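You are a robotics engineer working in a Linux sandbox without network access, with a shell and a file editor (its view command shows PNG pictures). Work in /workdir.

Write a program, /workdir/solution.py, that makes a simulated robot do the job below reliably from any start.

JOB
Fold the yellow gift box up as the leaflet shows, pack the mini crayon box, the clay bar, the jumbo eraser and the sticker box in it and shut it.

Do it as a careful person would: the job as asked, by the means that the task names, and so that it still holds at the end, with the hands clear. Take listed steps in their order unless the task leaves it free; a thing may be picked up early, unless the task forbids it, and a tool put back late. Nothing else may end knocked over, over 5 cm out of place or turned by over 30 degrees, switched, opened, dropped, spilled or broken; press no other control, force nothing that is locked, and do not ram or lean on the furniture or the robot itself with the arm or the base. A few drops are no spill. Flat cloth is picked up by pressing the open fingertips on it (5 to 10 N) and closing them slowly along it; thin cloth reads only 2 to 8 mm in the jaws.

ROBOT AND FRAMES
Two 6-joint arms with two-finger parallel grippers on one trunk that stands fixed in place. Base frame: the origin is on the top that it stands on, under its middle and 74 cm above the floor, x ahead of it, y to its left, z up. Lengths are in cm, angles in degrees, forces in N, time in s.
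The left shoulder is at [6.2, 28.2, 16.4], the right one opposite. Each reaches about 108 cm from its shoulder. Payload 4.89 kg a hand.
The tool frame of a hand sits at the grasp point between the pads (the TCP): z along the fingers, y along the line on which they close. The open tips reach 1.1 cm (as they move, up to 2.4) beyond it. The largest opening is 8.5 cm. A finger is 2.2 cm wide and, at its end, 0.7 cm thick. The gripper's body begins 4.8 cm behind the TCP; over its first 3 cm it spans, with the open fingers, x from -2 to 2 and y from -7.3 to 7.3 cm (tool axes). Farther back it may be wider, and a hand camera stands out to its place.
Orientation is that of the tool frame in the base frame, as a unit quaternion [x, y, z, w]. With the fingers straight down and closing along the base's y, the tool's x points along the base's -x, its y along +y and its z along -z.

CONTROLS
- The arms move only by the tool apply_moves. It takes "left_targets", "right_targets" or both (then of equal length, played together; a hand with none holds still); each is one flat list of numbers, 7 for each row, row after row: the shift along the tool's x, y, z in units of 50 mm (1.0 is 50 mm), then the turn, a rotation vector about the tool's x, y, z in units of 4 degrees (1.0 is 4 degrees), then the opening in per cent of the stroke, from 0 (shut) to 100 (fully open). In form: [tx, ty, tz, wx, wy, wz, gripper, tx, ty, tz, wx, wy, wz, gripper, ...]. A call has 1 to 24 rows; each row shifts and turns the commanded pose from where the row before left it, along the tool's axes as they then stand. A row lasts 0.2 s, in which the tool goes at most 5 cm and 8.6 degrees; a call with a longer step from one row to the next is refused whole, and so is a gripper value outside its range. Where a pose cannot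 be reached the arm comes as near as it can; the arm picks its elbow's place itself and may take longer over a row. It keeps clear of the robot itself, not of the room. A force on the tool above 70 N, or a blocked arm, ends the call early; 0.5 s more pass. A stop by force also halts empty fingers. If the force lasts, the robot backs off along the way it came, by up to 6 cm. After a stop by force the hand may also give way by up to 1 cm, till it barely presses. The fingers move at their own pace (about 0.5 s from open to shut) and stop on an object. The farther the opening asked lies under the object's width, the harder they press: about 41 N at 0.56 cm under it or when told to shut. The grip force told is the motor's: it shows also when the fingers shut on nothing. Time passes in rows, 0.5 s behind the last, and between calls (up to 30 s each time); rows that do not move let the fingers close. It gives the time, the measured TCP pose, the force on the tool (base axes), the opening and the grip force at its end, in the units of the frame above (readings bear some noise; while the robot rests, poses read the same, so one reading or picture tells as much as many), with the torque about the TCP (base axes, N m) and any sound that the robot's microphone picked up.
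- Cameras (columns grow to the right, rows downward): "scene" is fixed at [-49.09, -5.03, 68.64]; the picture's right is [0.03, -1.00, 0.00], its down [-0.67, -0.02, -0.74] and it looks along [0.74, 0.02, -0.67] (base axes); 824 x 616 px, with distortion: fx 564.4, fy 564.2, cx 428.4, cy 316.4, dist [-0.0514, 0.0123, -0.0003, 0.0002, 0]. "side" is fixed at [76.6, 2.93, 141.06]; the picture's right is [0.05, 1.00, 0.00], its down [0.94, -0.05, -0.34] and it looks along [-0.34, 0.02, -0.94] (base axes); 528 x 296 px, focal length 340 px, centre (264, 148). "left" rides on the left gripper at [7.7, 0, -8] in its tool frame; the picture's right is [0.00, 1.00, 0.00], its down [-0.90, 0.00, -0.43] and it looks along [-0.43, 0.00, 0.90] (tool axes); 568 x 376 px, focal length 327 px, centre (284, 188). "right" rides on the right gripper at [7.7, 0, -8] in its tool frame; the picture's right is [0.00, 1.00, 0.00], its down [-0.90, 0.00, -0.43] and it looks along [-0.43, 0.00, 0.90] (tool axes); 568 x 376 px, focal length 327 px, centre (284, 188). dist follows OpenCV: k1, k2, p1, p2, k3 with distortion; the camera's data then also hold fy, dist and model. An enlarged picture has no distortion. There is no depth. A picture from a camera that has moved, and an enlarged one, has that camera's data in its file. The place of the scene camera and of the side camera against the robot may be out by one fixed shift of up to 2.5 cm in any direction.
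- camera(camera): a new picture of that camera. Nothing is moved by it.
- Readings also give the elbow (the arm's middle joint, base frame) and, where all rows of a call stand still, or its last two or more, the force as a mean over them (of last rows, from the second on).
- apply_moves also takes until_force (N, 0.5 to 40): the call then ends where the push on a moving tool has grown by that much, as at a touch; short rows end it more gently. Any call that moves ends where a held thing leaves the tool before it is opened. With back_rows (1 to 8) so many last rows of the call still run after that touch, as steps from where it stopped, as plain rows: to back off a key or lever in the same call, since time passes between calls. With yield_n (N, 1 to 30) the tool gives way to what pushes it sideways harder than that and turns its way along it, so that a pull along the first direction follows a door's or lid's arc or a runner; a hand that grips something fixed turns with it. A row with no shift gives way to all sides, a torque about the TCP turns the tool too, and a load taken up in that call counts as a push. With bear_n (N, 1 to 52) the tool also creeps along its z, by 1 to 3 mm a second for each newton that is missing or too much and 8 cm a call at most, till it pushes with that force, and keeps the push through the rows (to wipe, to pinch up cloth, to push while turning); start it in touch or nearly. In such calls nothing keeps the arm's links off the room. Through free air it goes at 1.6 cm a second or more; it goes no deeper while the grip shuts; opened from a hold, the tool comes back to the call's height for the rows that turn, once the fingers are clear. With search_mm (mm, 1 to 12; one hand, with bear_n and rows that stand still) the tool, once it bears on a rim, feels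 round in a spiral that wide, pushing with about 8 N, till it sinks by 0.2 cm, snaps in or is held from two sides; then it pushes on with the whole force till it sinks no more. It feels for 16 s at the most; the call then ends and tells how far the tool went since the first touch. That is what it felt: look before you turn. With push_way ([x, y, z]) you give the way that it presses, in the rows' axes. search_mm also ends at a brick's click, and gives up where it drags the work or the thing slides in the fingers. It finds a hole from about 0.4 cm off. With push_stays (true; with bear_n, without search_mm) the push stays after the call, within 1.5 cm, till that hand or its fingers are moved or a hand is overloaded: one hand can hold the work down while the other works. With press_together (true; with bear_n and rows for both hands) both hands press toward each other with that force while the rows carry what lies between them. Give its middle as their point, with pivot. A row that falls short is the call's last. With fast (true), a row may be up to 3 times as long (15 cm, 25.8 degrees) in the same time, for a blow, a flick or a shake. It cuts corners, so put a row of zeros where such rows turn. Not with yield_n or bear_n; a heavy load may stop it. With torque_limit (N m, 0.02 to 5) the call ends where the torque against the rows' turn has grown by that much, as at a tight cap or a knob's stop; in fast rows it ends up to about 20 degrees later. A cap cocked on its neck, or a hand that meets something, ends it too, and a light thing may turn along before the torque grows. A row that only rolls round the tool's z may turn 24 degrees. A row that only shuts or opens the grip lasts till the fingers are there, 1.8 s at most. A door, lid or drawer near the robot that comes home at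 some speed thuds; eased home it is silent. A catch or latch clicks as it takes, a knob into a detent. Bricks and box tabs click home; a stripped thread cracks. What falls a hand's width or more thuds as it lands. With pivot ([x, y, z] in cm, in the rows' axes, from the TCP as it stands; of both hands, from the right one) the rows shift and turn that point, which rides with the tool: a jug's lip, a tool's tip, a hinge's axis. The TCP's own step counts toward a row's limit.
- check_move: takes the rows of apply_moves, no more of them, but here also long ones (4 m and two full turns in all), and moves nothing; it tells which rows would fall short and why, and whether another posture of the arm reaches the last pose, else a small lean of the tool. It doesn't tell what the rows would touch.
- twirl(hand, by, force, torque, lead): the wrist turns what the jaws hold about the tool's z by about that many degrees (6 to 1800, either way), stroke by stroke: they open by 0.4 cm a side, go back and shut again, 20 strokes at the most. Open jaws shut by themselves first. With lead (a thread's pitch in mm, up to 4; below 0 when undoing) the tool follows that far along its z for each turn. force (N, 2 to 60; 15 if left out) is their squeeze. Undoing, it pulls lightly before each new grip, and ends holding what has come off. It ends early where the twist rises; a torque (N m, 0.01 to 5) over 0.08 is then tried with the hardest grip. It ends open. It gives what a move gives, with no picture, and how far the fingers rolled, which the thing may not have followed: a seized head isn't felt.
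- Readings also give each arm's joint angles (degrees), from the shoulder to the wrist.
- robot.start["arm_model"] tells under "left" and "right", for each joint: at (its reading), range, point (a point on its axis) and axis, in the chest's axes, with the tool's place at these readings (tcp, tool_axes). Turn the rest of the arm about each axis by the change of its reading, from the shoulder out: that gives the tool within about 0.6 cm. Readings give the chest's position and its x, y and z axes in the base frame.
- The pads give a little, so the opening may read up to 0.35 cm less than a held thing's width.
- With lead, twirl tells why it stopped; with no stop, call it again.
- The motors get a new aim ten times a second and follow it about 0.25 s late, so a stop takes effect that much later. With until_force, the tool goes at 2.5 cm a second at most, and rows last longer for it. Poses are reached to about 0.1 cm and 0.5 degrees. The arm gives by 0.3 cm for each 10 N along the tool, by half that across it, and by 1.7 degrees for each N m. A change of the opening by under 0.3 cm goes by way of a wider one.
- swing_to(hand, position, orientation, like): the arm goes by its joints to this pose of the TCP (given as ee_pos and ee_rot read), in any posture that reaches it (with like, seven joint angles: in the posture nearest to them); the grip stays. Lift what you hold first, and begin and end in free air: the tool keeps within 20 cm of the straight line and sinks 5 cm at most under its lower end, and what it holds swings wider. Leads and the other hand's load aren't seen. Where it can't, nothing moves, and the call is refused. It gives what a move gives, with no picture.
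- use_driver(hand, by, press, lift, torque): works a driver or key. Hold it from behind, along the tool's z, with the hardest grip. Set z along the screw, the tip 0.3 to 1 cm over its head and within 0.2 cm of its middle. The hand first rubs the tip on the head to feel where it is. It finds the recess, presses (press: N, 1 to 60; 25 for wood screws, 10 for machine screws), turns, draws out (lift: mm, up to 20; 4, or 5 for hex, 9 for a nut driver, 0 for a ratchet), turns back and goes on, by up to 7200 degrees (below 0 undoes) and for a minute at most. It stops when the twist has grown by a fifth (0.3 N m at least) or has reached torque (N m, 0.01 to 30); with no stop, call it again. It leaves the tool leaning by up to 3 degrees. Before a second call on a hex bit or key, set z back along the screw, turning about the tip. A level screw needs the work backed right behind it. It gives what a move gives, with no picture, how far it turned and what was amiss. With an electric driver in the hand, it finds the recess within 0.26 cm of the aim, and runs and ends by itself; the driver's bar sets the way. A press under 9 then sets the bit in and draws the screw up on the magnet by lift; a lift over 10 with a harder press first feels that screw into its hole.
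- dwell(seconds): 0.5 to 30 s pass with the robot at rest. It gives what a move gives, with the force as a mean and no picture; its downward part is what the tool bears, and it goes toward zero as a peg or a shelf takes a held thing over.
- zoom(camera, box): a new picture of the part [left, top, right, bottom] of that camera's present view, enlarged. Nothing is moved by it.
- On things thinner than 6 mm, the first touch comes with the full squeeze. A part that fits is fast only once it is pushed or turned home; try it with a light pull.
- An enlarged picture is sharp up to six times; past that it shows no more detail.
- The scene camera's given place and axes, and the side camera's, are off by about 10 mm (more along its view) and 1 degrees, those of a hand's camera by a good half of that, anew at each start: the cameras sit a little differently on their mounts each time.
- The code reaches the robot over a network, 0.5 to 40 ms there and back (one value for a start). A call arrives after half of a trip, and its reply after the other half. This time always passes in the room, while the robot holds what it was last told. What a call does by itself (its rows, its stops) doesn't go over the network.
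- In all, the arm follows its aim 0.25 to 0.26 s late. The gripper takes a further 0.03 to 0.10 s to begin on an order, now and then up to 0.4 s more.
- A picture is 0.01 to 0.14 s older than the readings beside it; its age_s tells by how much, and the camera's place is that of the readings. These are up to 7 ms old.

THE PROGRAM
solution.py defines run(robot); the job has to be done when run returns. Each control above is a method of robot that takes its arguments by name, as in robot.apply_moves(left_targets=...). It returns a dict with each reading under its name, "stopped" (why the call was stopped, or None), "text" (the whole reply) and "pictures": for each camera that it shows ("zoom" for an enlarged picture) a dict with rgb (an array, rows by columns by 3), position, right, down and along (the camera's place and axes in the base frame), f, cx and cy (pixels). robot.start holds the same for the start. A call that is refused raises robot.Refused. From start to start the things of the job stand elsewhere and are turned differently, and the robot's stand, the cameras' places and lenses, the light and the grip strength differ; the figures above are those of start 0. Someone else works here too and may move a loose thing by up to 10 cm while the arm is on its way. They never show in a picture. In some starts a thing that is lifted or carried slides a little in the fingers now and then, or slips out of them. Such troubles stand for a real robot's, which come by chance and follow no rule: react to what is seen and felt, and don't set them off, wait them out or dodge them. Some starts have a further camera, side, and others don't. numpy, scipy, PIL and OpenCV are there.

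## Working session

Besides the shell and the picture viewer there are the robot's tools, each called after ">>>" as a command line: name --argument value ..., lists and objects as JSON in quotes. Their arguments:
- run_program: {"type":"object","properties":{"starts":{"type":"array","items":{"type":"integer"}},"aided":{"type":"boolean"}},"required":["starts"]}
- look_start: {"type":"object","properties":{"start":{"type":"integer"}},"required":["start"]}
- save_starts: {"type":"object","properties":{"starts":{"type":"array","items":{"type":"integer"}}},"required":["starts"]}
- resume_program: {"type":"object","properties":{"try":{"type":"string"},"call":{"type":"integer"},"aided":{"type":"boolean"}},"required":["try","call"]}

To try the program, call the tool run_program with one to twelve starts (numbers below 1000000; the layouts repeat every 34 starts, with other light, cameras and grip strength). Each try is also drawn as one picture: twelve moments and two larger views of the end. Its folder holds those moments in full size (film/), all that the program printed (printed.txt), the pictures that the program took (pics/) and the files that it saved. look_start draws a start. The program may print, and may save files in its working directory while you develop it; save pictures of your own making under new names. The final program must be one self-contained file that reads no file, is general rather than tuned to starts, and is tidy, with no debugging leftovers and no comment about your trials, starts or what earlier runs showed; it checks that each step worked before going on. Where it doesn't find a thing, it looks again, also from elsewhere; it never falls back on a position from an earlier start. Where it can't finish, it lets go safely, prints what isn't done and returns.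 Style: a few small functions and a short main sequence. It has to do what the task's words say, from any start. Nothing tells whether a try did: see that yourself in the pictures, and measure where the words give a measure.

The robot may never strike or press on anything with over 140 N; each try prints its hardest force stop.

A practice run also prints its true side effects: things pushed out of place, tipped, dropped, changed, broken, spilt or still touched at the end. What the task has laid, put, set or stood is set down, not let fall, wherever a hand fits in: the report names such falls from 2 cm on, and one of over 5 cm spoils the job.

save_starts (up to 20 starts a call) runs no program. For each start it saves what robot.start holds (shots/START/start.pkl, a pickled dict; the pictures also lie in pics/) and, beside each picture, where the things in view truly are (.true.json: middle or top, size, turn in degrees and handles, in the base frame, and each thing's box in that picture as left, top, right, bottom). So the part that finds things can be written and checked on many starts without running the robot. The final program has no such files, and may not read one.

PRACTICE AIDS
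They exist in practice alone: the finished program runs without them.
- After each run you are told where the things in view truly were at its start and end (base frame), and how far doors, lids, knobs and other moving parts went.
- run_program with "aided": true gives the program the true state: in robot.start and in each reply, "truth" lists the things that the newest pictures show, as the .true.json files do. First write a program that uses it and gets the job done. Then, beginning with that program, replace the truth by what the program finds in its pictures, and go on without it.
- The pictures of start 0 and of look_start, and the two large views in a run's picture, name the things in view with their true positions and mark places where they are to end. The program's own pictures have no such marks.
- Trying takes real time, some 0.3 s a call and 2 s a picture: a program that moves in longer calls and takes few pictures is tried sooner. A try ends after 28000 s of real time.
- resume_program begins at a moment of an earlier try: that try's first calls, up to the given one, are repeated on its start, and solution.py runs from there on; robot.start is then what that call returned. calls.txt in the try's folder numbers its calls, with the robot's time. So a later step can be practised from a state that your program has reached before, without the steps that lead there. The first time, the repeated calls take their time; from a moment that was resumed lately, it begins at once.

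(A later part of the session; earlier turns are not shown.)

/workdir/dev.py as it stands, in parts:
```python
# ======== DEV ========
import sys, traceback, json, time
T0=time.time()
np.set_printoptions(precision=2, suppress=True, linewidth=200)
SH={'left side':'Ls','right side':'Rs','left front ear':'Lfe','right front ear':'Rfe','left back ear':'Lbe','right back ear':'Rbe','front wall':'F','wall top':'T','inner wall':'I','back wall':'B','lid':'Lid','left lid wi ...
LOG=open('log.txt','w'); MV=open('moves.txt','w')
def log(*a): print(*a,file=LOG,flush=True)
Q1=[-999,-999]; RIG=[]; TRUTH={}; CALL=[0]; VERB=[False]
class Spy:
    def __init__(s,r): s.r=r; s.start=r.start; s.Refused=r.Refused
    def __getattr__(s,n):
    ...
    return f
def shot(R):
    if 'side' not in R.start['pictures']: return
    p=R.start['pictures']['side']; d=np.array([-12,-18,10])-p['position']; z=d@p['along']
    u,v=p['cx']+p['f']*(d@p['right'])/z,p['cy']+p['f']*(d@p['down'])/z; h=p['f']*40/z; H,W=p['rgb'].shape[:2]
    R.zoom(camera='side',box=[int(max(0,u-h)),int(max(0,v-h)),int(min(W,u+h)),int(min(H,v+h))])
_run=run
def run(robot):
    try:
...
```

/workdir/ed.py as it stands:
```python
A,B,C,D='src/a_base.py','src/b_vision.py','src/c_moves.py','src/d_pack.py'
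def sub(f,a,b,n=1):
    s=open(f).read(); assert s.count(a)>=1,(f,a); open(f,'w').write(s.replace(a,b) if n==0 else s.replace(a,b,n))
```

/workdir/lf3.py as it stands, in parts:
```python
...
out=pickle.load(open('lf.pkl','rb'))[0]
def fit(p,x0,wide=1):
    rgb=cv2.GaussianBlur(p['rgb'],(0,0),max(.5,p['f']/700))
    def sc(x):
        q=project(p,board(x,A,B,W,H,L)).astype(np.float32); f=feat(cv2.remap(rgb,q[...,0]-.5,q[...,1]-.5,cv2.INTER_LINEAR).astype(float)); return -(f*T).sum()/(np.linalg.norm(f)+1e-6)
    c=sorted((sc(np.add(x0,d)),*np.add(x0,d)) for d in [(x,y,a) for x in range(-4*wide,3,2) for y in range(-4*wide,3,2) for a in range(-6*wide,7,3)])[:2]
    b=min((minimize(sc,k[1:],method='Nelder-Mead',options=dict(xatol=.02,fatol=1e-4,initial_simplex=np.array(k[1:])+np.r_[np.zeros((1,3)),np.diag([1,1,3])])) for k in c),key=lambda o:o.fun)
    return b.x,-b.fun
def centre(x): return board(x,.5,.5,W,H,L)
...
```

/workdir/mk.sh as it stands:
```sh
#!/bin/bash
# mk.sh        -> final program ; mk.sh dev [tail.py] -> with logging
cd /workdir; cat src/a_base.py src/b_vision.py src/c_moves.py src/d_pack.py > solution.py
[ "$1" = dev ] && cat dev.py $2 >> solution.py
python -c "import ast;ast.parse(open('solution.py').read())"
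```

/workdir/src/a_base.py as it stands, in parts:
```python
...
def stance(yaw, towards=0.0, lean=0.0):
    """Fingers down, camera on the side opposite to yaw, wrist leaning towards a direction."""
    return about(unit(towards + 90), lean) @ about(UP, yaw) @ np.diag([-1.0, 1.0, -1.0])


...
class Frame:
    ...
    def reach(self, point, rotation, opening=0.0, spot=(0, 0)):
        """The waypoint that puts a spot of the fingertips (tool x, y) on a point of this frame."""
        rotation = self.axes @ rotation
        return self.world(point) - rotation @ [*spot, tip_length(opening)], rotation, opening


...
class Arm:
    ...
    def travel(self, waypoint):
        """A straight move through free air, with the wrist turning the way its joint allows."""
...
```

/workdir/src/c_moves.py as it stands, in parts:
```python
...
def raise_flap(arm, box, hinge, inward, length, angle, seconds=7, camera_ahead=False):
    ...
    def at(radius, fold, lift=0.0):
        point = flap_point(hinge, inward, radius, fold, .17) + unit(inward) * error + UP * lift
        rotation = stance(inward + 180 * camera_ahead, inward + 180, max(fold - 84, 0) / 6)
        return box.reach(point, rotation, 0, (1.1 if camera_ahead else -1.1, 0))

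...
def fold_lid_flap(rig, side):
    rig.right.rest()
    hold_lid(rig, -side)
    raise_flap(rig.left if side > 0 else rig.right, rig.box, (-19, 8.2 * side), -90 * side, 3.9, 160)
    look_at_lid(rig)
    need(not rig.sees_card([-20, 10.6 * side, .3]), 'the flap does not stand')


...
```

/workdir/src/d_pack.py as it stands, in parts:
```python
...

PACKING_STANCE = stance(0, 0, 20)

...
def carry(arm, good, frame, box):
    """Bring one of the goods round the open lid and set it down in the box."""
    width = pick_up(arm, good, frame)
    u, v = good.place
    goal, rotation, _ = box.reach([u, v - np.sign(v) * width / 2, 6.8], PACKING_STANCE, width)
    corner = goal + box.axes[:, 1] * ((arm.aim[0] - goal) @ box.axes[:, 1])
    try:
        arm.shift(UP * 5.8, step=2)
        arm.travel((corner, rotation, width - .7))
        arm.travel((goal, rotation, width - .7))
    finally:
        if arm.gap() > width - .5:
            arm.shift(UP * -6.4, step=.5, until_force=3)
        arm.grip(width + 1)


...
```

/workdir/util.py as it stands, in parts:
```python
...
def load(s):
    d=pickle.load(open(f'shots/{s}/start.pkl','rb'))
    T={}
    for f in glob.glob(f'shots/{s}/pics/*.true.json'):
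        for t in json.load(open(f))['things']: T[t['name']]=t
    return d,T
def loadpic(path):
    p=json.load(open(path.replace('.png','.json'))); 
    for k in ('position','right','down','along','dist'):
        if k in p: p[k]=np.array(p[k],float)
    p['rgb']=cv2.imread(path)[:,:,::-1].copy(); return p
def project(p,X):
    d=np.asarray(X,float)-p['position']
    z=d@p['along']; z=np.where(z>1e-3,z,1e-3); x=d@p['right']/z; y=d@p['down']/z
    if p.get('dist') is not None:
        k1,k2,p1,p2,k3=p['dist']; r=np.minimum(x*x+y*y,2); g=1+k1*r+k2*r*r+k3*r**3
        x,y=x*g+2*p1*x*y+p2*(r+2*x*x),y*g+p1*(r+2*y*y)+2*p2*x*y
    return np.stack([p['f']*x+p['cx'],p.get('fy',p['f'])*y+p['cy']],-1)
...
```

View /tmp/a.png

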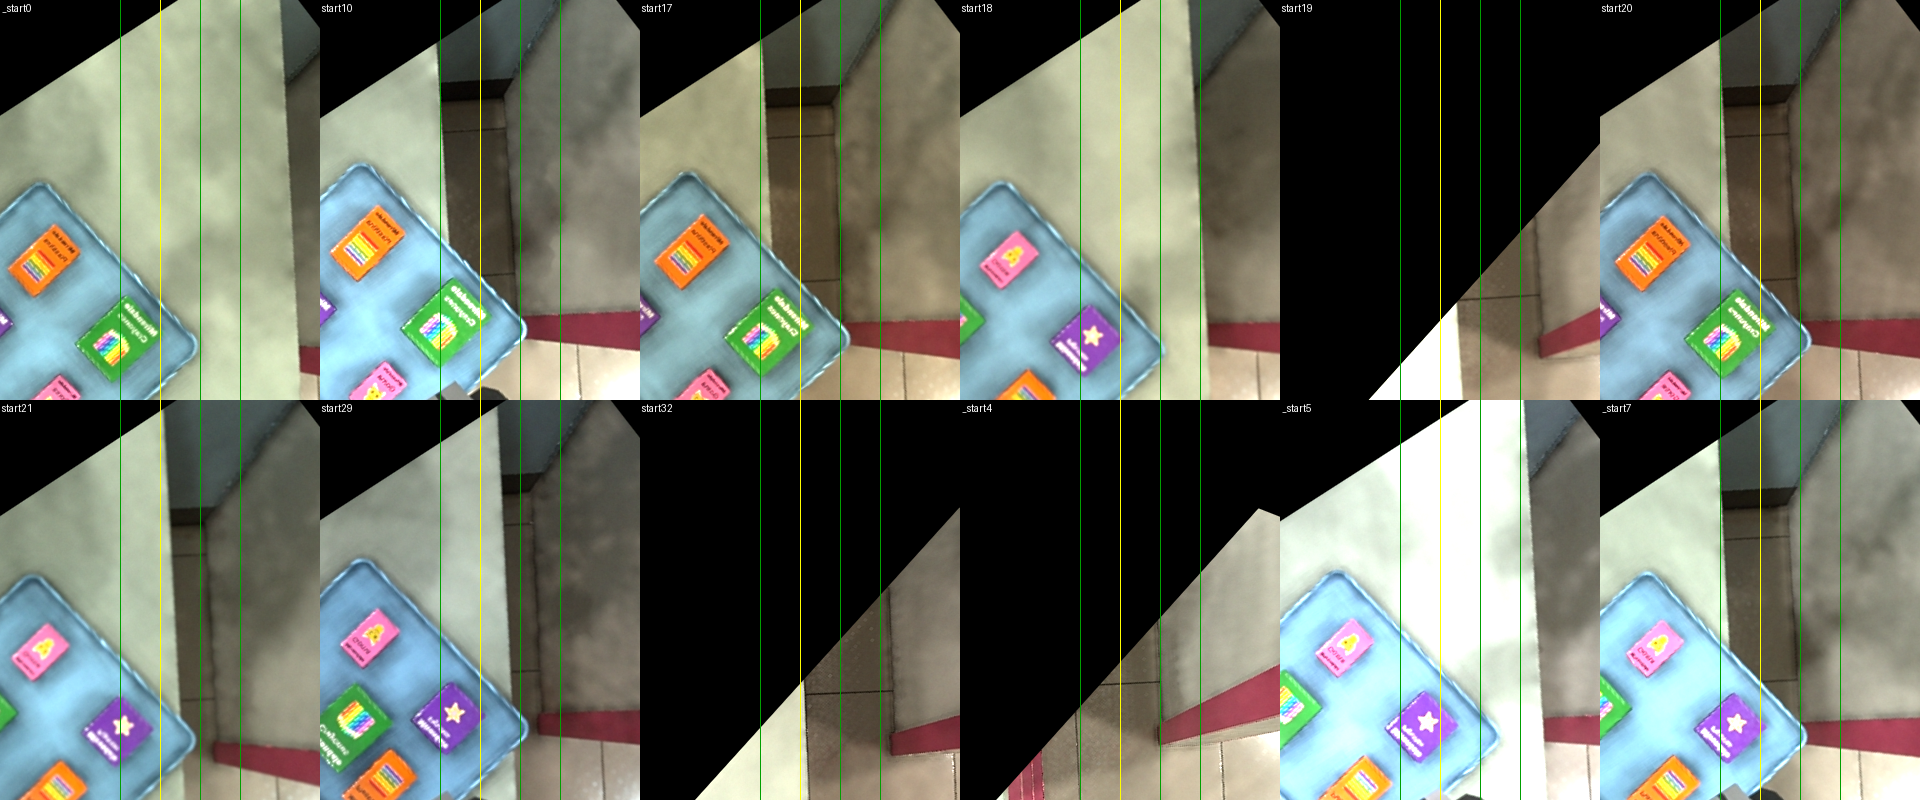

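```bash
cd /workdir; python - <<'E'
from ed import *
sub(D,"""    corner = goal + box.axes[:, 1] * ((arm.aim[0] - goal) @ box.axes[:, 1])
""","")
sub(D,"""        arm.travel((corner, rotation, width - .7))
        arm.travel((goal, rotation, width - .7))
""","""        for point in ([-1, -15, 6.8], [u, v - np.sign(v) * width / 2, 6.8]):
            arm.travel((*box.reach(point, PACKING_STANCE, width)[:2], width - .7))
""")
sub(D,"""    goal, rotation, _ = box.reach([u, v - np.sign(v) * width / 2, 6.8], PACKING_STANCE, width)
""","")
sub(D,"stance(0, 0, 20)","stance(0, 0, 22)")
sub(C,"max(fold - 84, 0) / 6","max(fold - 84, 0) / 5")
sub(C,"(-19, 8.2 * side)","(-18.3, 8.2 * side)")
E
./mk.sh; ST='pack,flap of,side wall,tuck' python dry.py
for N in "[-5, 1, .3], stance(-40, -130, 33)" "[-5, 1.5, .3], stance(-40, -125, 35)" "[-5, 2, .3], stance(-40, -125, 37)" "[-5.3, 1.5, .3], stance(-35, -128, 36)"; do echo "$N"; ST='front ears,front wall,inner wall' OLD='[-5, 2, .3], stance(-40, -130, 33)' NEW="$N" python dry.py | cut -c1-150; done
```

```text
raise the right side w arms 4.2 lq1 25 pole 16.5 q3 132 q3lo 92 q6 141 rows 193 rq1 23.7 self 9 smax 74 wall 0.1
raise the left side wa arms 3.4 lq1 28 pole 16.6 q3 134 q3lo 109 q6 100 rows 156 rq1 23.1 self 9 smax 58 wall 0.8
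fold the right flap of arms 3.8 lq1 38 pole 14.8 q3 147 q3lo 108 q6 105 rows 179 rq1 29.6 self 9 smax 58 wall 0.6
fold the left flap of  arms 3.8 lq1 40 pole 15.3 q3 148 q3lo 108 q6 126 rows 179 rq1 27.0 self 9 smax 58 wall 0.6
fold the tuck          arms 2.3 lq1 60 pole 4.1 q3 138 q3lo 108 q6 122 rows 186 rq1 27.0 self 9 smax 49 wall 1.3 left [-26.   4.   5.] [-15.   1.  13.] 0.0 0.0
pack the mini crayon b arms 19.6 pole 15.5 q3 136 q3lo 90 q6 100 rows 69 rq1 29.8 self 6 smax 63
pack the clay bar      arms 23.4 pole 16.9 q3 145 q3lo 90 q6 100 rows 73 rq1 28.9 self 6 smax 63
pack the jumbo eraser  arms 23.6 pole 16.9 q3 142 q3lo 90 q6 100 rows 73 rq1 23.7 self 6 smax 63
pack the sticker box   arms 20.5 pole 16.7 q3 153 q3lo 82 q6 100 rows 75 rq1 28.0 self 6 smax 63
[-5, 1, .3], stance(-40, -130, 33)
fold in the front ears arms 3.9 lq1 42 pole 11.5 q3 143 q3lo 71 q6 153 rows 150 rq1 29.0 self 8 smax 74 wall 0.8
raise the front wall   arms 2.1 lq1 36 pole 14.1 q3 143 q3lo 73 q6 144 rows 199 rq1 29.0 self 8 smax 54 wall 0.8 right [-6.  0. 11.] [-3. -0. 19.] 0.0
lock the inner wall    arms 1.8 lq1 33 pole 14.5 q3 143 q3lo 69 q6 101 rows 169 rq1 29.0 self 9 smax 60 wall 0.8 right [ 5. -5. 11.] [ 5. -4. 12.] 0.0
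[-5, 1.5, .3], stance(-40, -125, 35)
fold in the front ears arms 4.5 lq1 42 pole 11.5 q3 143 q3lo 71 q6 153 rows 152 rq1 28.8 self 8 smax 74 wall 1.2
raise the front wall   arms 2.8 lq1 36 pole 14.1 q3 143 q3lo 73 q6 144 rows 200 rq1 28.8 self 8 smax 54 wall 1.2
lock the inner wall    arms 1.7 lq1 33 pole 14.5 q3 143 q3lo 69 q6 101 rows 170 rq1 28.8 self 9 smax 60 wall 1.2 right [ 4. -5. 11.] [ 5. -4. 12.] 0.0
[-5, 2, .3], stance(-40, -125, 37)
fold in the front ears arms 4.7 lq1 42 pole 11.5 q3 144 q3lo 71 q6 153 rows 152 rq1 28.8 self 8 smax 74 wall 1.5
raise the front wall   arms 3.0 lq1 36 pole 14.1 q3 144 q3lo 73 q6 144 rows 200 rq1 28.8 self 8 smax 54 wall 1.5
lock the inner wall    arms 1.6 lq1 33 pole 14.5 q3 144 q3lo 69 q6 101 rows 170 rq1 28.8 self 9 smax 60 wall 1.5 right [ 4. -4. 11.] [ 5. -4. 12.] 0.0
[-5.3, 1.5, .3], stance(-35, -128, 36)
fold in the front ears arms 3.9 lq1 42 pole 11.5 q3 143 q3lo 71 q6 153 rows 151 rq1 26.7 self 8 smax 74 wall 0.2
raise the front wall   arms 2.0 lq1 36 pole 14.1 q3 143 q3lo 73 q6 144 rows 200 rq1 26.7 self 8 smax 54 wall 0.2 right [-5.  0. 11.] [-3. -0. 19.] 0.0
lock the inner wall    arms 1.8 lq1 33 pole 14.5 q3 143 q3lo 69 q6 101 rows 169 rq1 26.7 self 9 smax 60 wall 0.2 right [ 5. -5. 11.] [ 5. -4. 12.] 0.0
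```

```bash
cd /workdir && python - <<'E'
from ed import *
sub(C,"[-5, 2, .3], stance(-40, -130, 33)","[-5, 2, .3], stance(-40, -125, 37)")
E
./mk.sh; python dry.py all | sed 's/tray \[.*\]//' | cut -c1-90 | awk '$7<6.1 || $9>152 || $5>58 || $15>380'; python - <<'E'
from util import *
for s in (21,5,20):
    p=load(s)[0]['pictures']['side']; print(p['position'],p['rgb'].shape,project(p,[[-12,-18,10],[-30,-18,26]]))
E
./mk.sh dev
```

```text
2  arms 4.9 lq1 55 pole 6.2 q3 153 q3lo 65 q6 156 rows 375 rq1 27.0 self 8 smax 58
4  arms 3.0 lq1 60 pole 6.2 q3 153 q3lo 65 q6 156 rows 377 rq1 27.0 self 8 smax 58
6  arms 4.9 lq1 55 pole 6.2 q3 150 q3lo 65 q6 156 rows 419 rq1 27.0 self 8 smax 58
7  arms 2.6 lq1 62 pole 6.2 q3 150 q3lo 65 q6 154 rows 368 rq1 27.0 self 8 smax 58
10  arms 4.9 lq1 55 pole 6.2 q3 156 q3lo 65 q6 156 rows 391 rq1 27.0 self 6 smax 58
17  arms 4.9 lq1 55 pole 6.2 q3 156 q3lo 65 q6 156 rows 390 rq1 27.0 self 6 smax 58
20  arms 4.9 lq1 55 pole 6.2 q3 150 q3lo 65 q6 156 rows 428 rq1 27.0 self 8 smax 58
24  arms 3.7 lq1 59 pole 6.2 q3 150 q3lo 65 q6 155 rows 373 rq1 27.0 self 8 smax 58
29  arms 4.9 lq1 55 pole 4.2 q3 143 q3lo 65 q6 156 rows 371 rq1 27.0 self 9 smax 58
31  arms 4.9 lq1 55 pole 6.2 q3 150 q3lo 65 q6 156 rows 435 rq1 27.0 self 8 smax 58
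[ 54.42  14.77 108.07] (296, 528, 3) [[186.77043139  16.49655715]
 [186.93506281 -73.24091648]]
[ 60.41  -7.32 116.31] (296, 528, 3) [[166.47070412  86.92906682]
 [140.91542989  14.62692909]]
[ 76.31  42.93 141.82] (296, 528, 3) [[241.42142908  78.91466572]
 [263.01524164  21.98894368]]
```

```bash
cd /workdir && python - <<'E'
s=open('dev.py').read()
a=s.index('def shot(R):'); b=s.index('_run=run')
s=s[:a]+'''def shot(R):
    for c in ('side','scene'):
        if c not in R.start['pictures']: continue
        p=R.start['pictures'][c]; d=np.array([-12,-18,10])-p['position']; z=d@p['along']
        u,v=p['cx']+p['f']*(d@p['right'])/z,p['cy']+p['f']*(d@p['down'])/z; h=p['f']*36/z; H,W=p['rgb'].shape[:2]
        with suppress(R.Refused): R.zoom(camera=c,box=[int(max(0,u-h)),int(max(0,v-h)),int(min(W,u+h)),int(min(H,v+h))])
'''+s[b:]
open('dev.py','w').write(s)
open('lf4.py','w').write('''import sys
exec(open('lf3.py').read().split("if __name__")[0])
for d in sys.argv[1:]:
    s=int(d.split('start')[1])%34; fs=sorted(glob.glob(d+'/pics/*_zoom.png')); n=len(fs)//2; row=[]
    for a,b in zip(fs[:n],fs[n:]):
        x0,c0=fit(loadpic(a),out[s],1); x,c=fit(loadpic(b),x0,2)
        row.append(f'{np.linalg.norm(centre(x)-centre(x0)):.1f}/{x[2]-x0[2]:.0f} ({min(c,c0):.2f})')
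    print(d,'  '.join(row))
''')
E
./mk.sh dev
```

```text
(no output)
```

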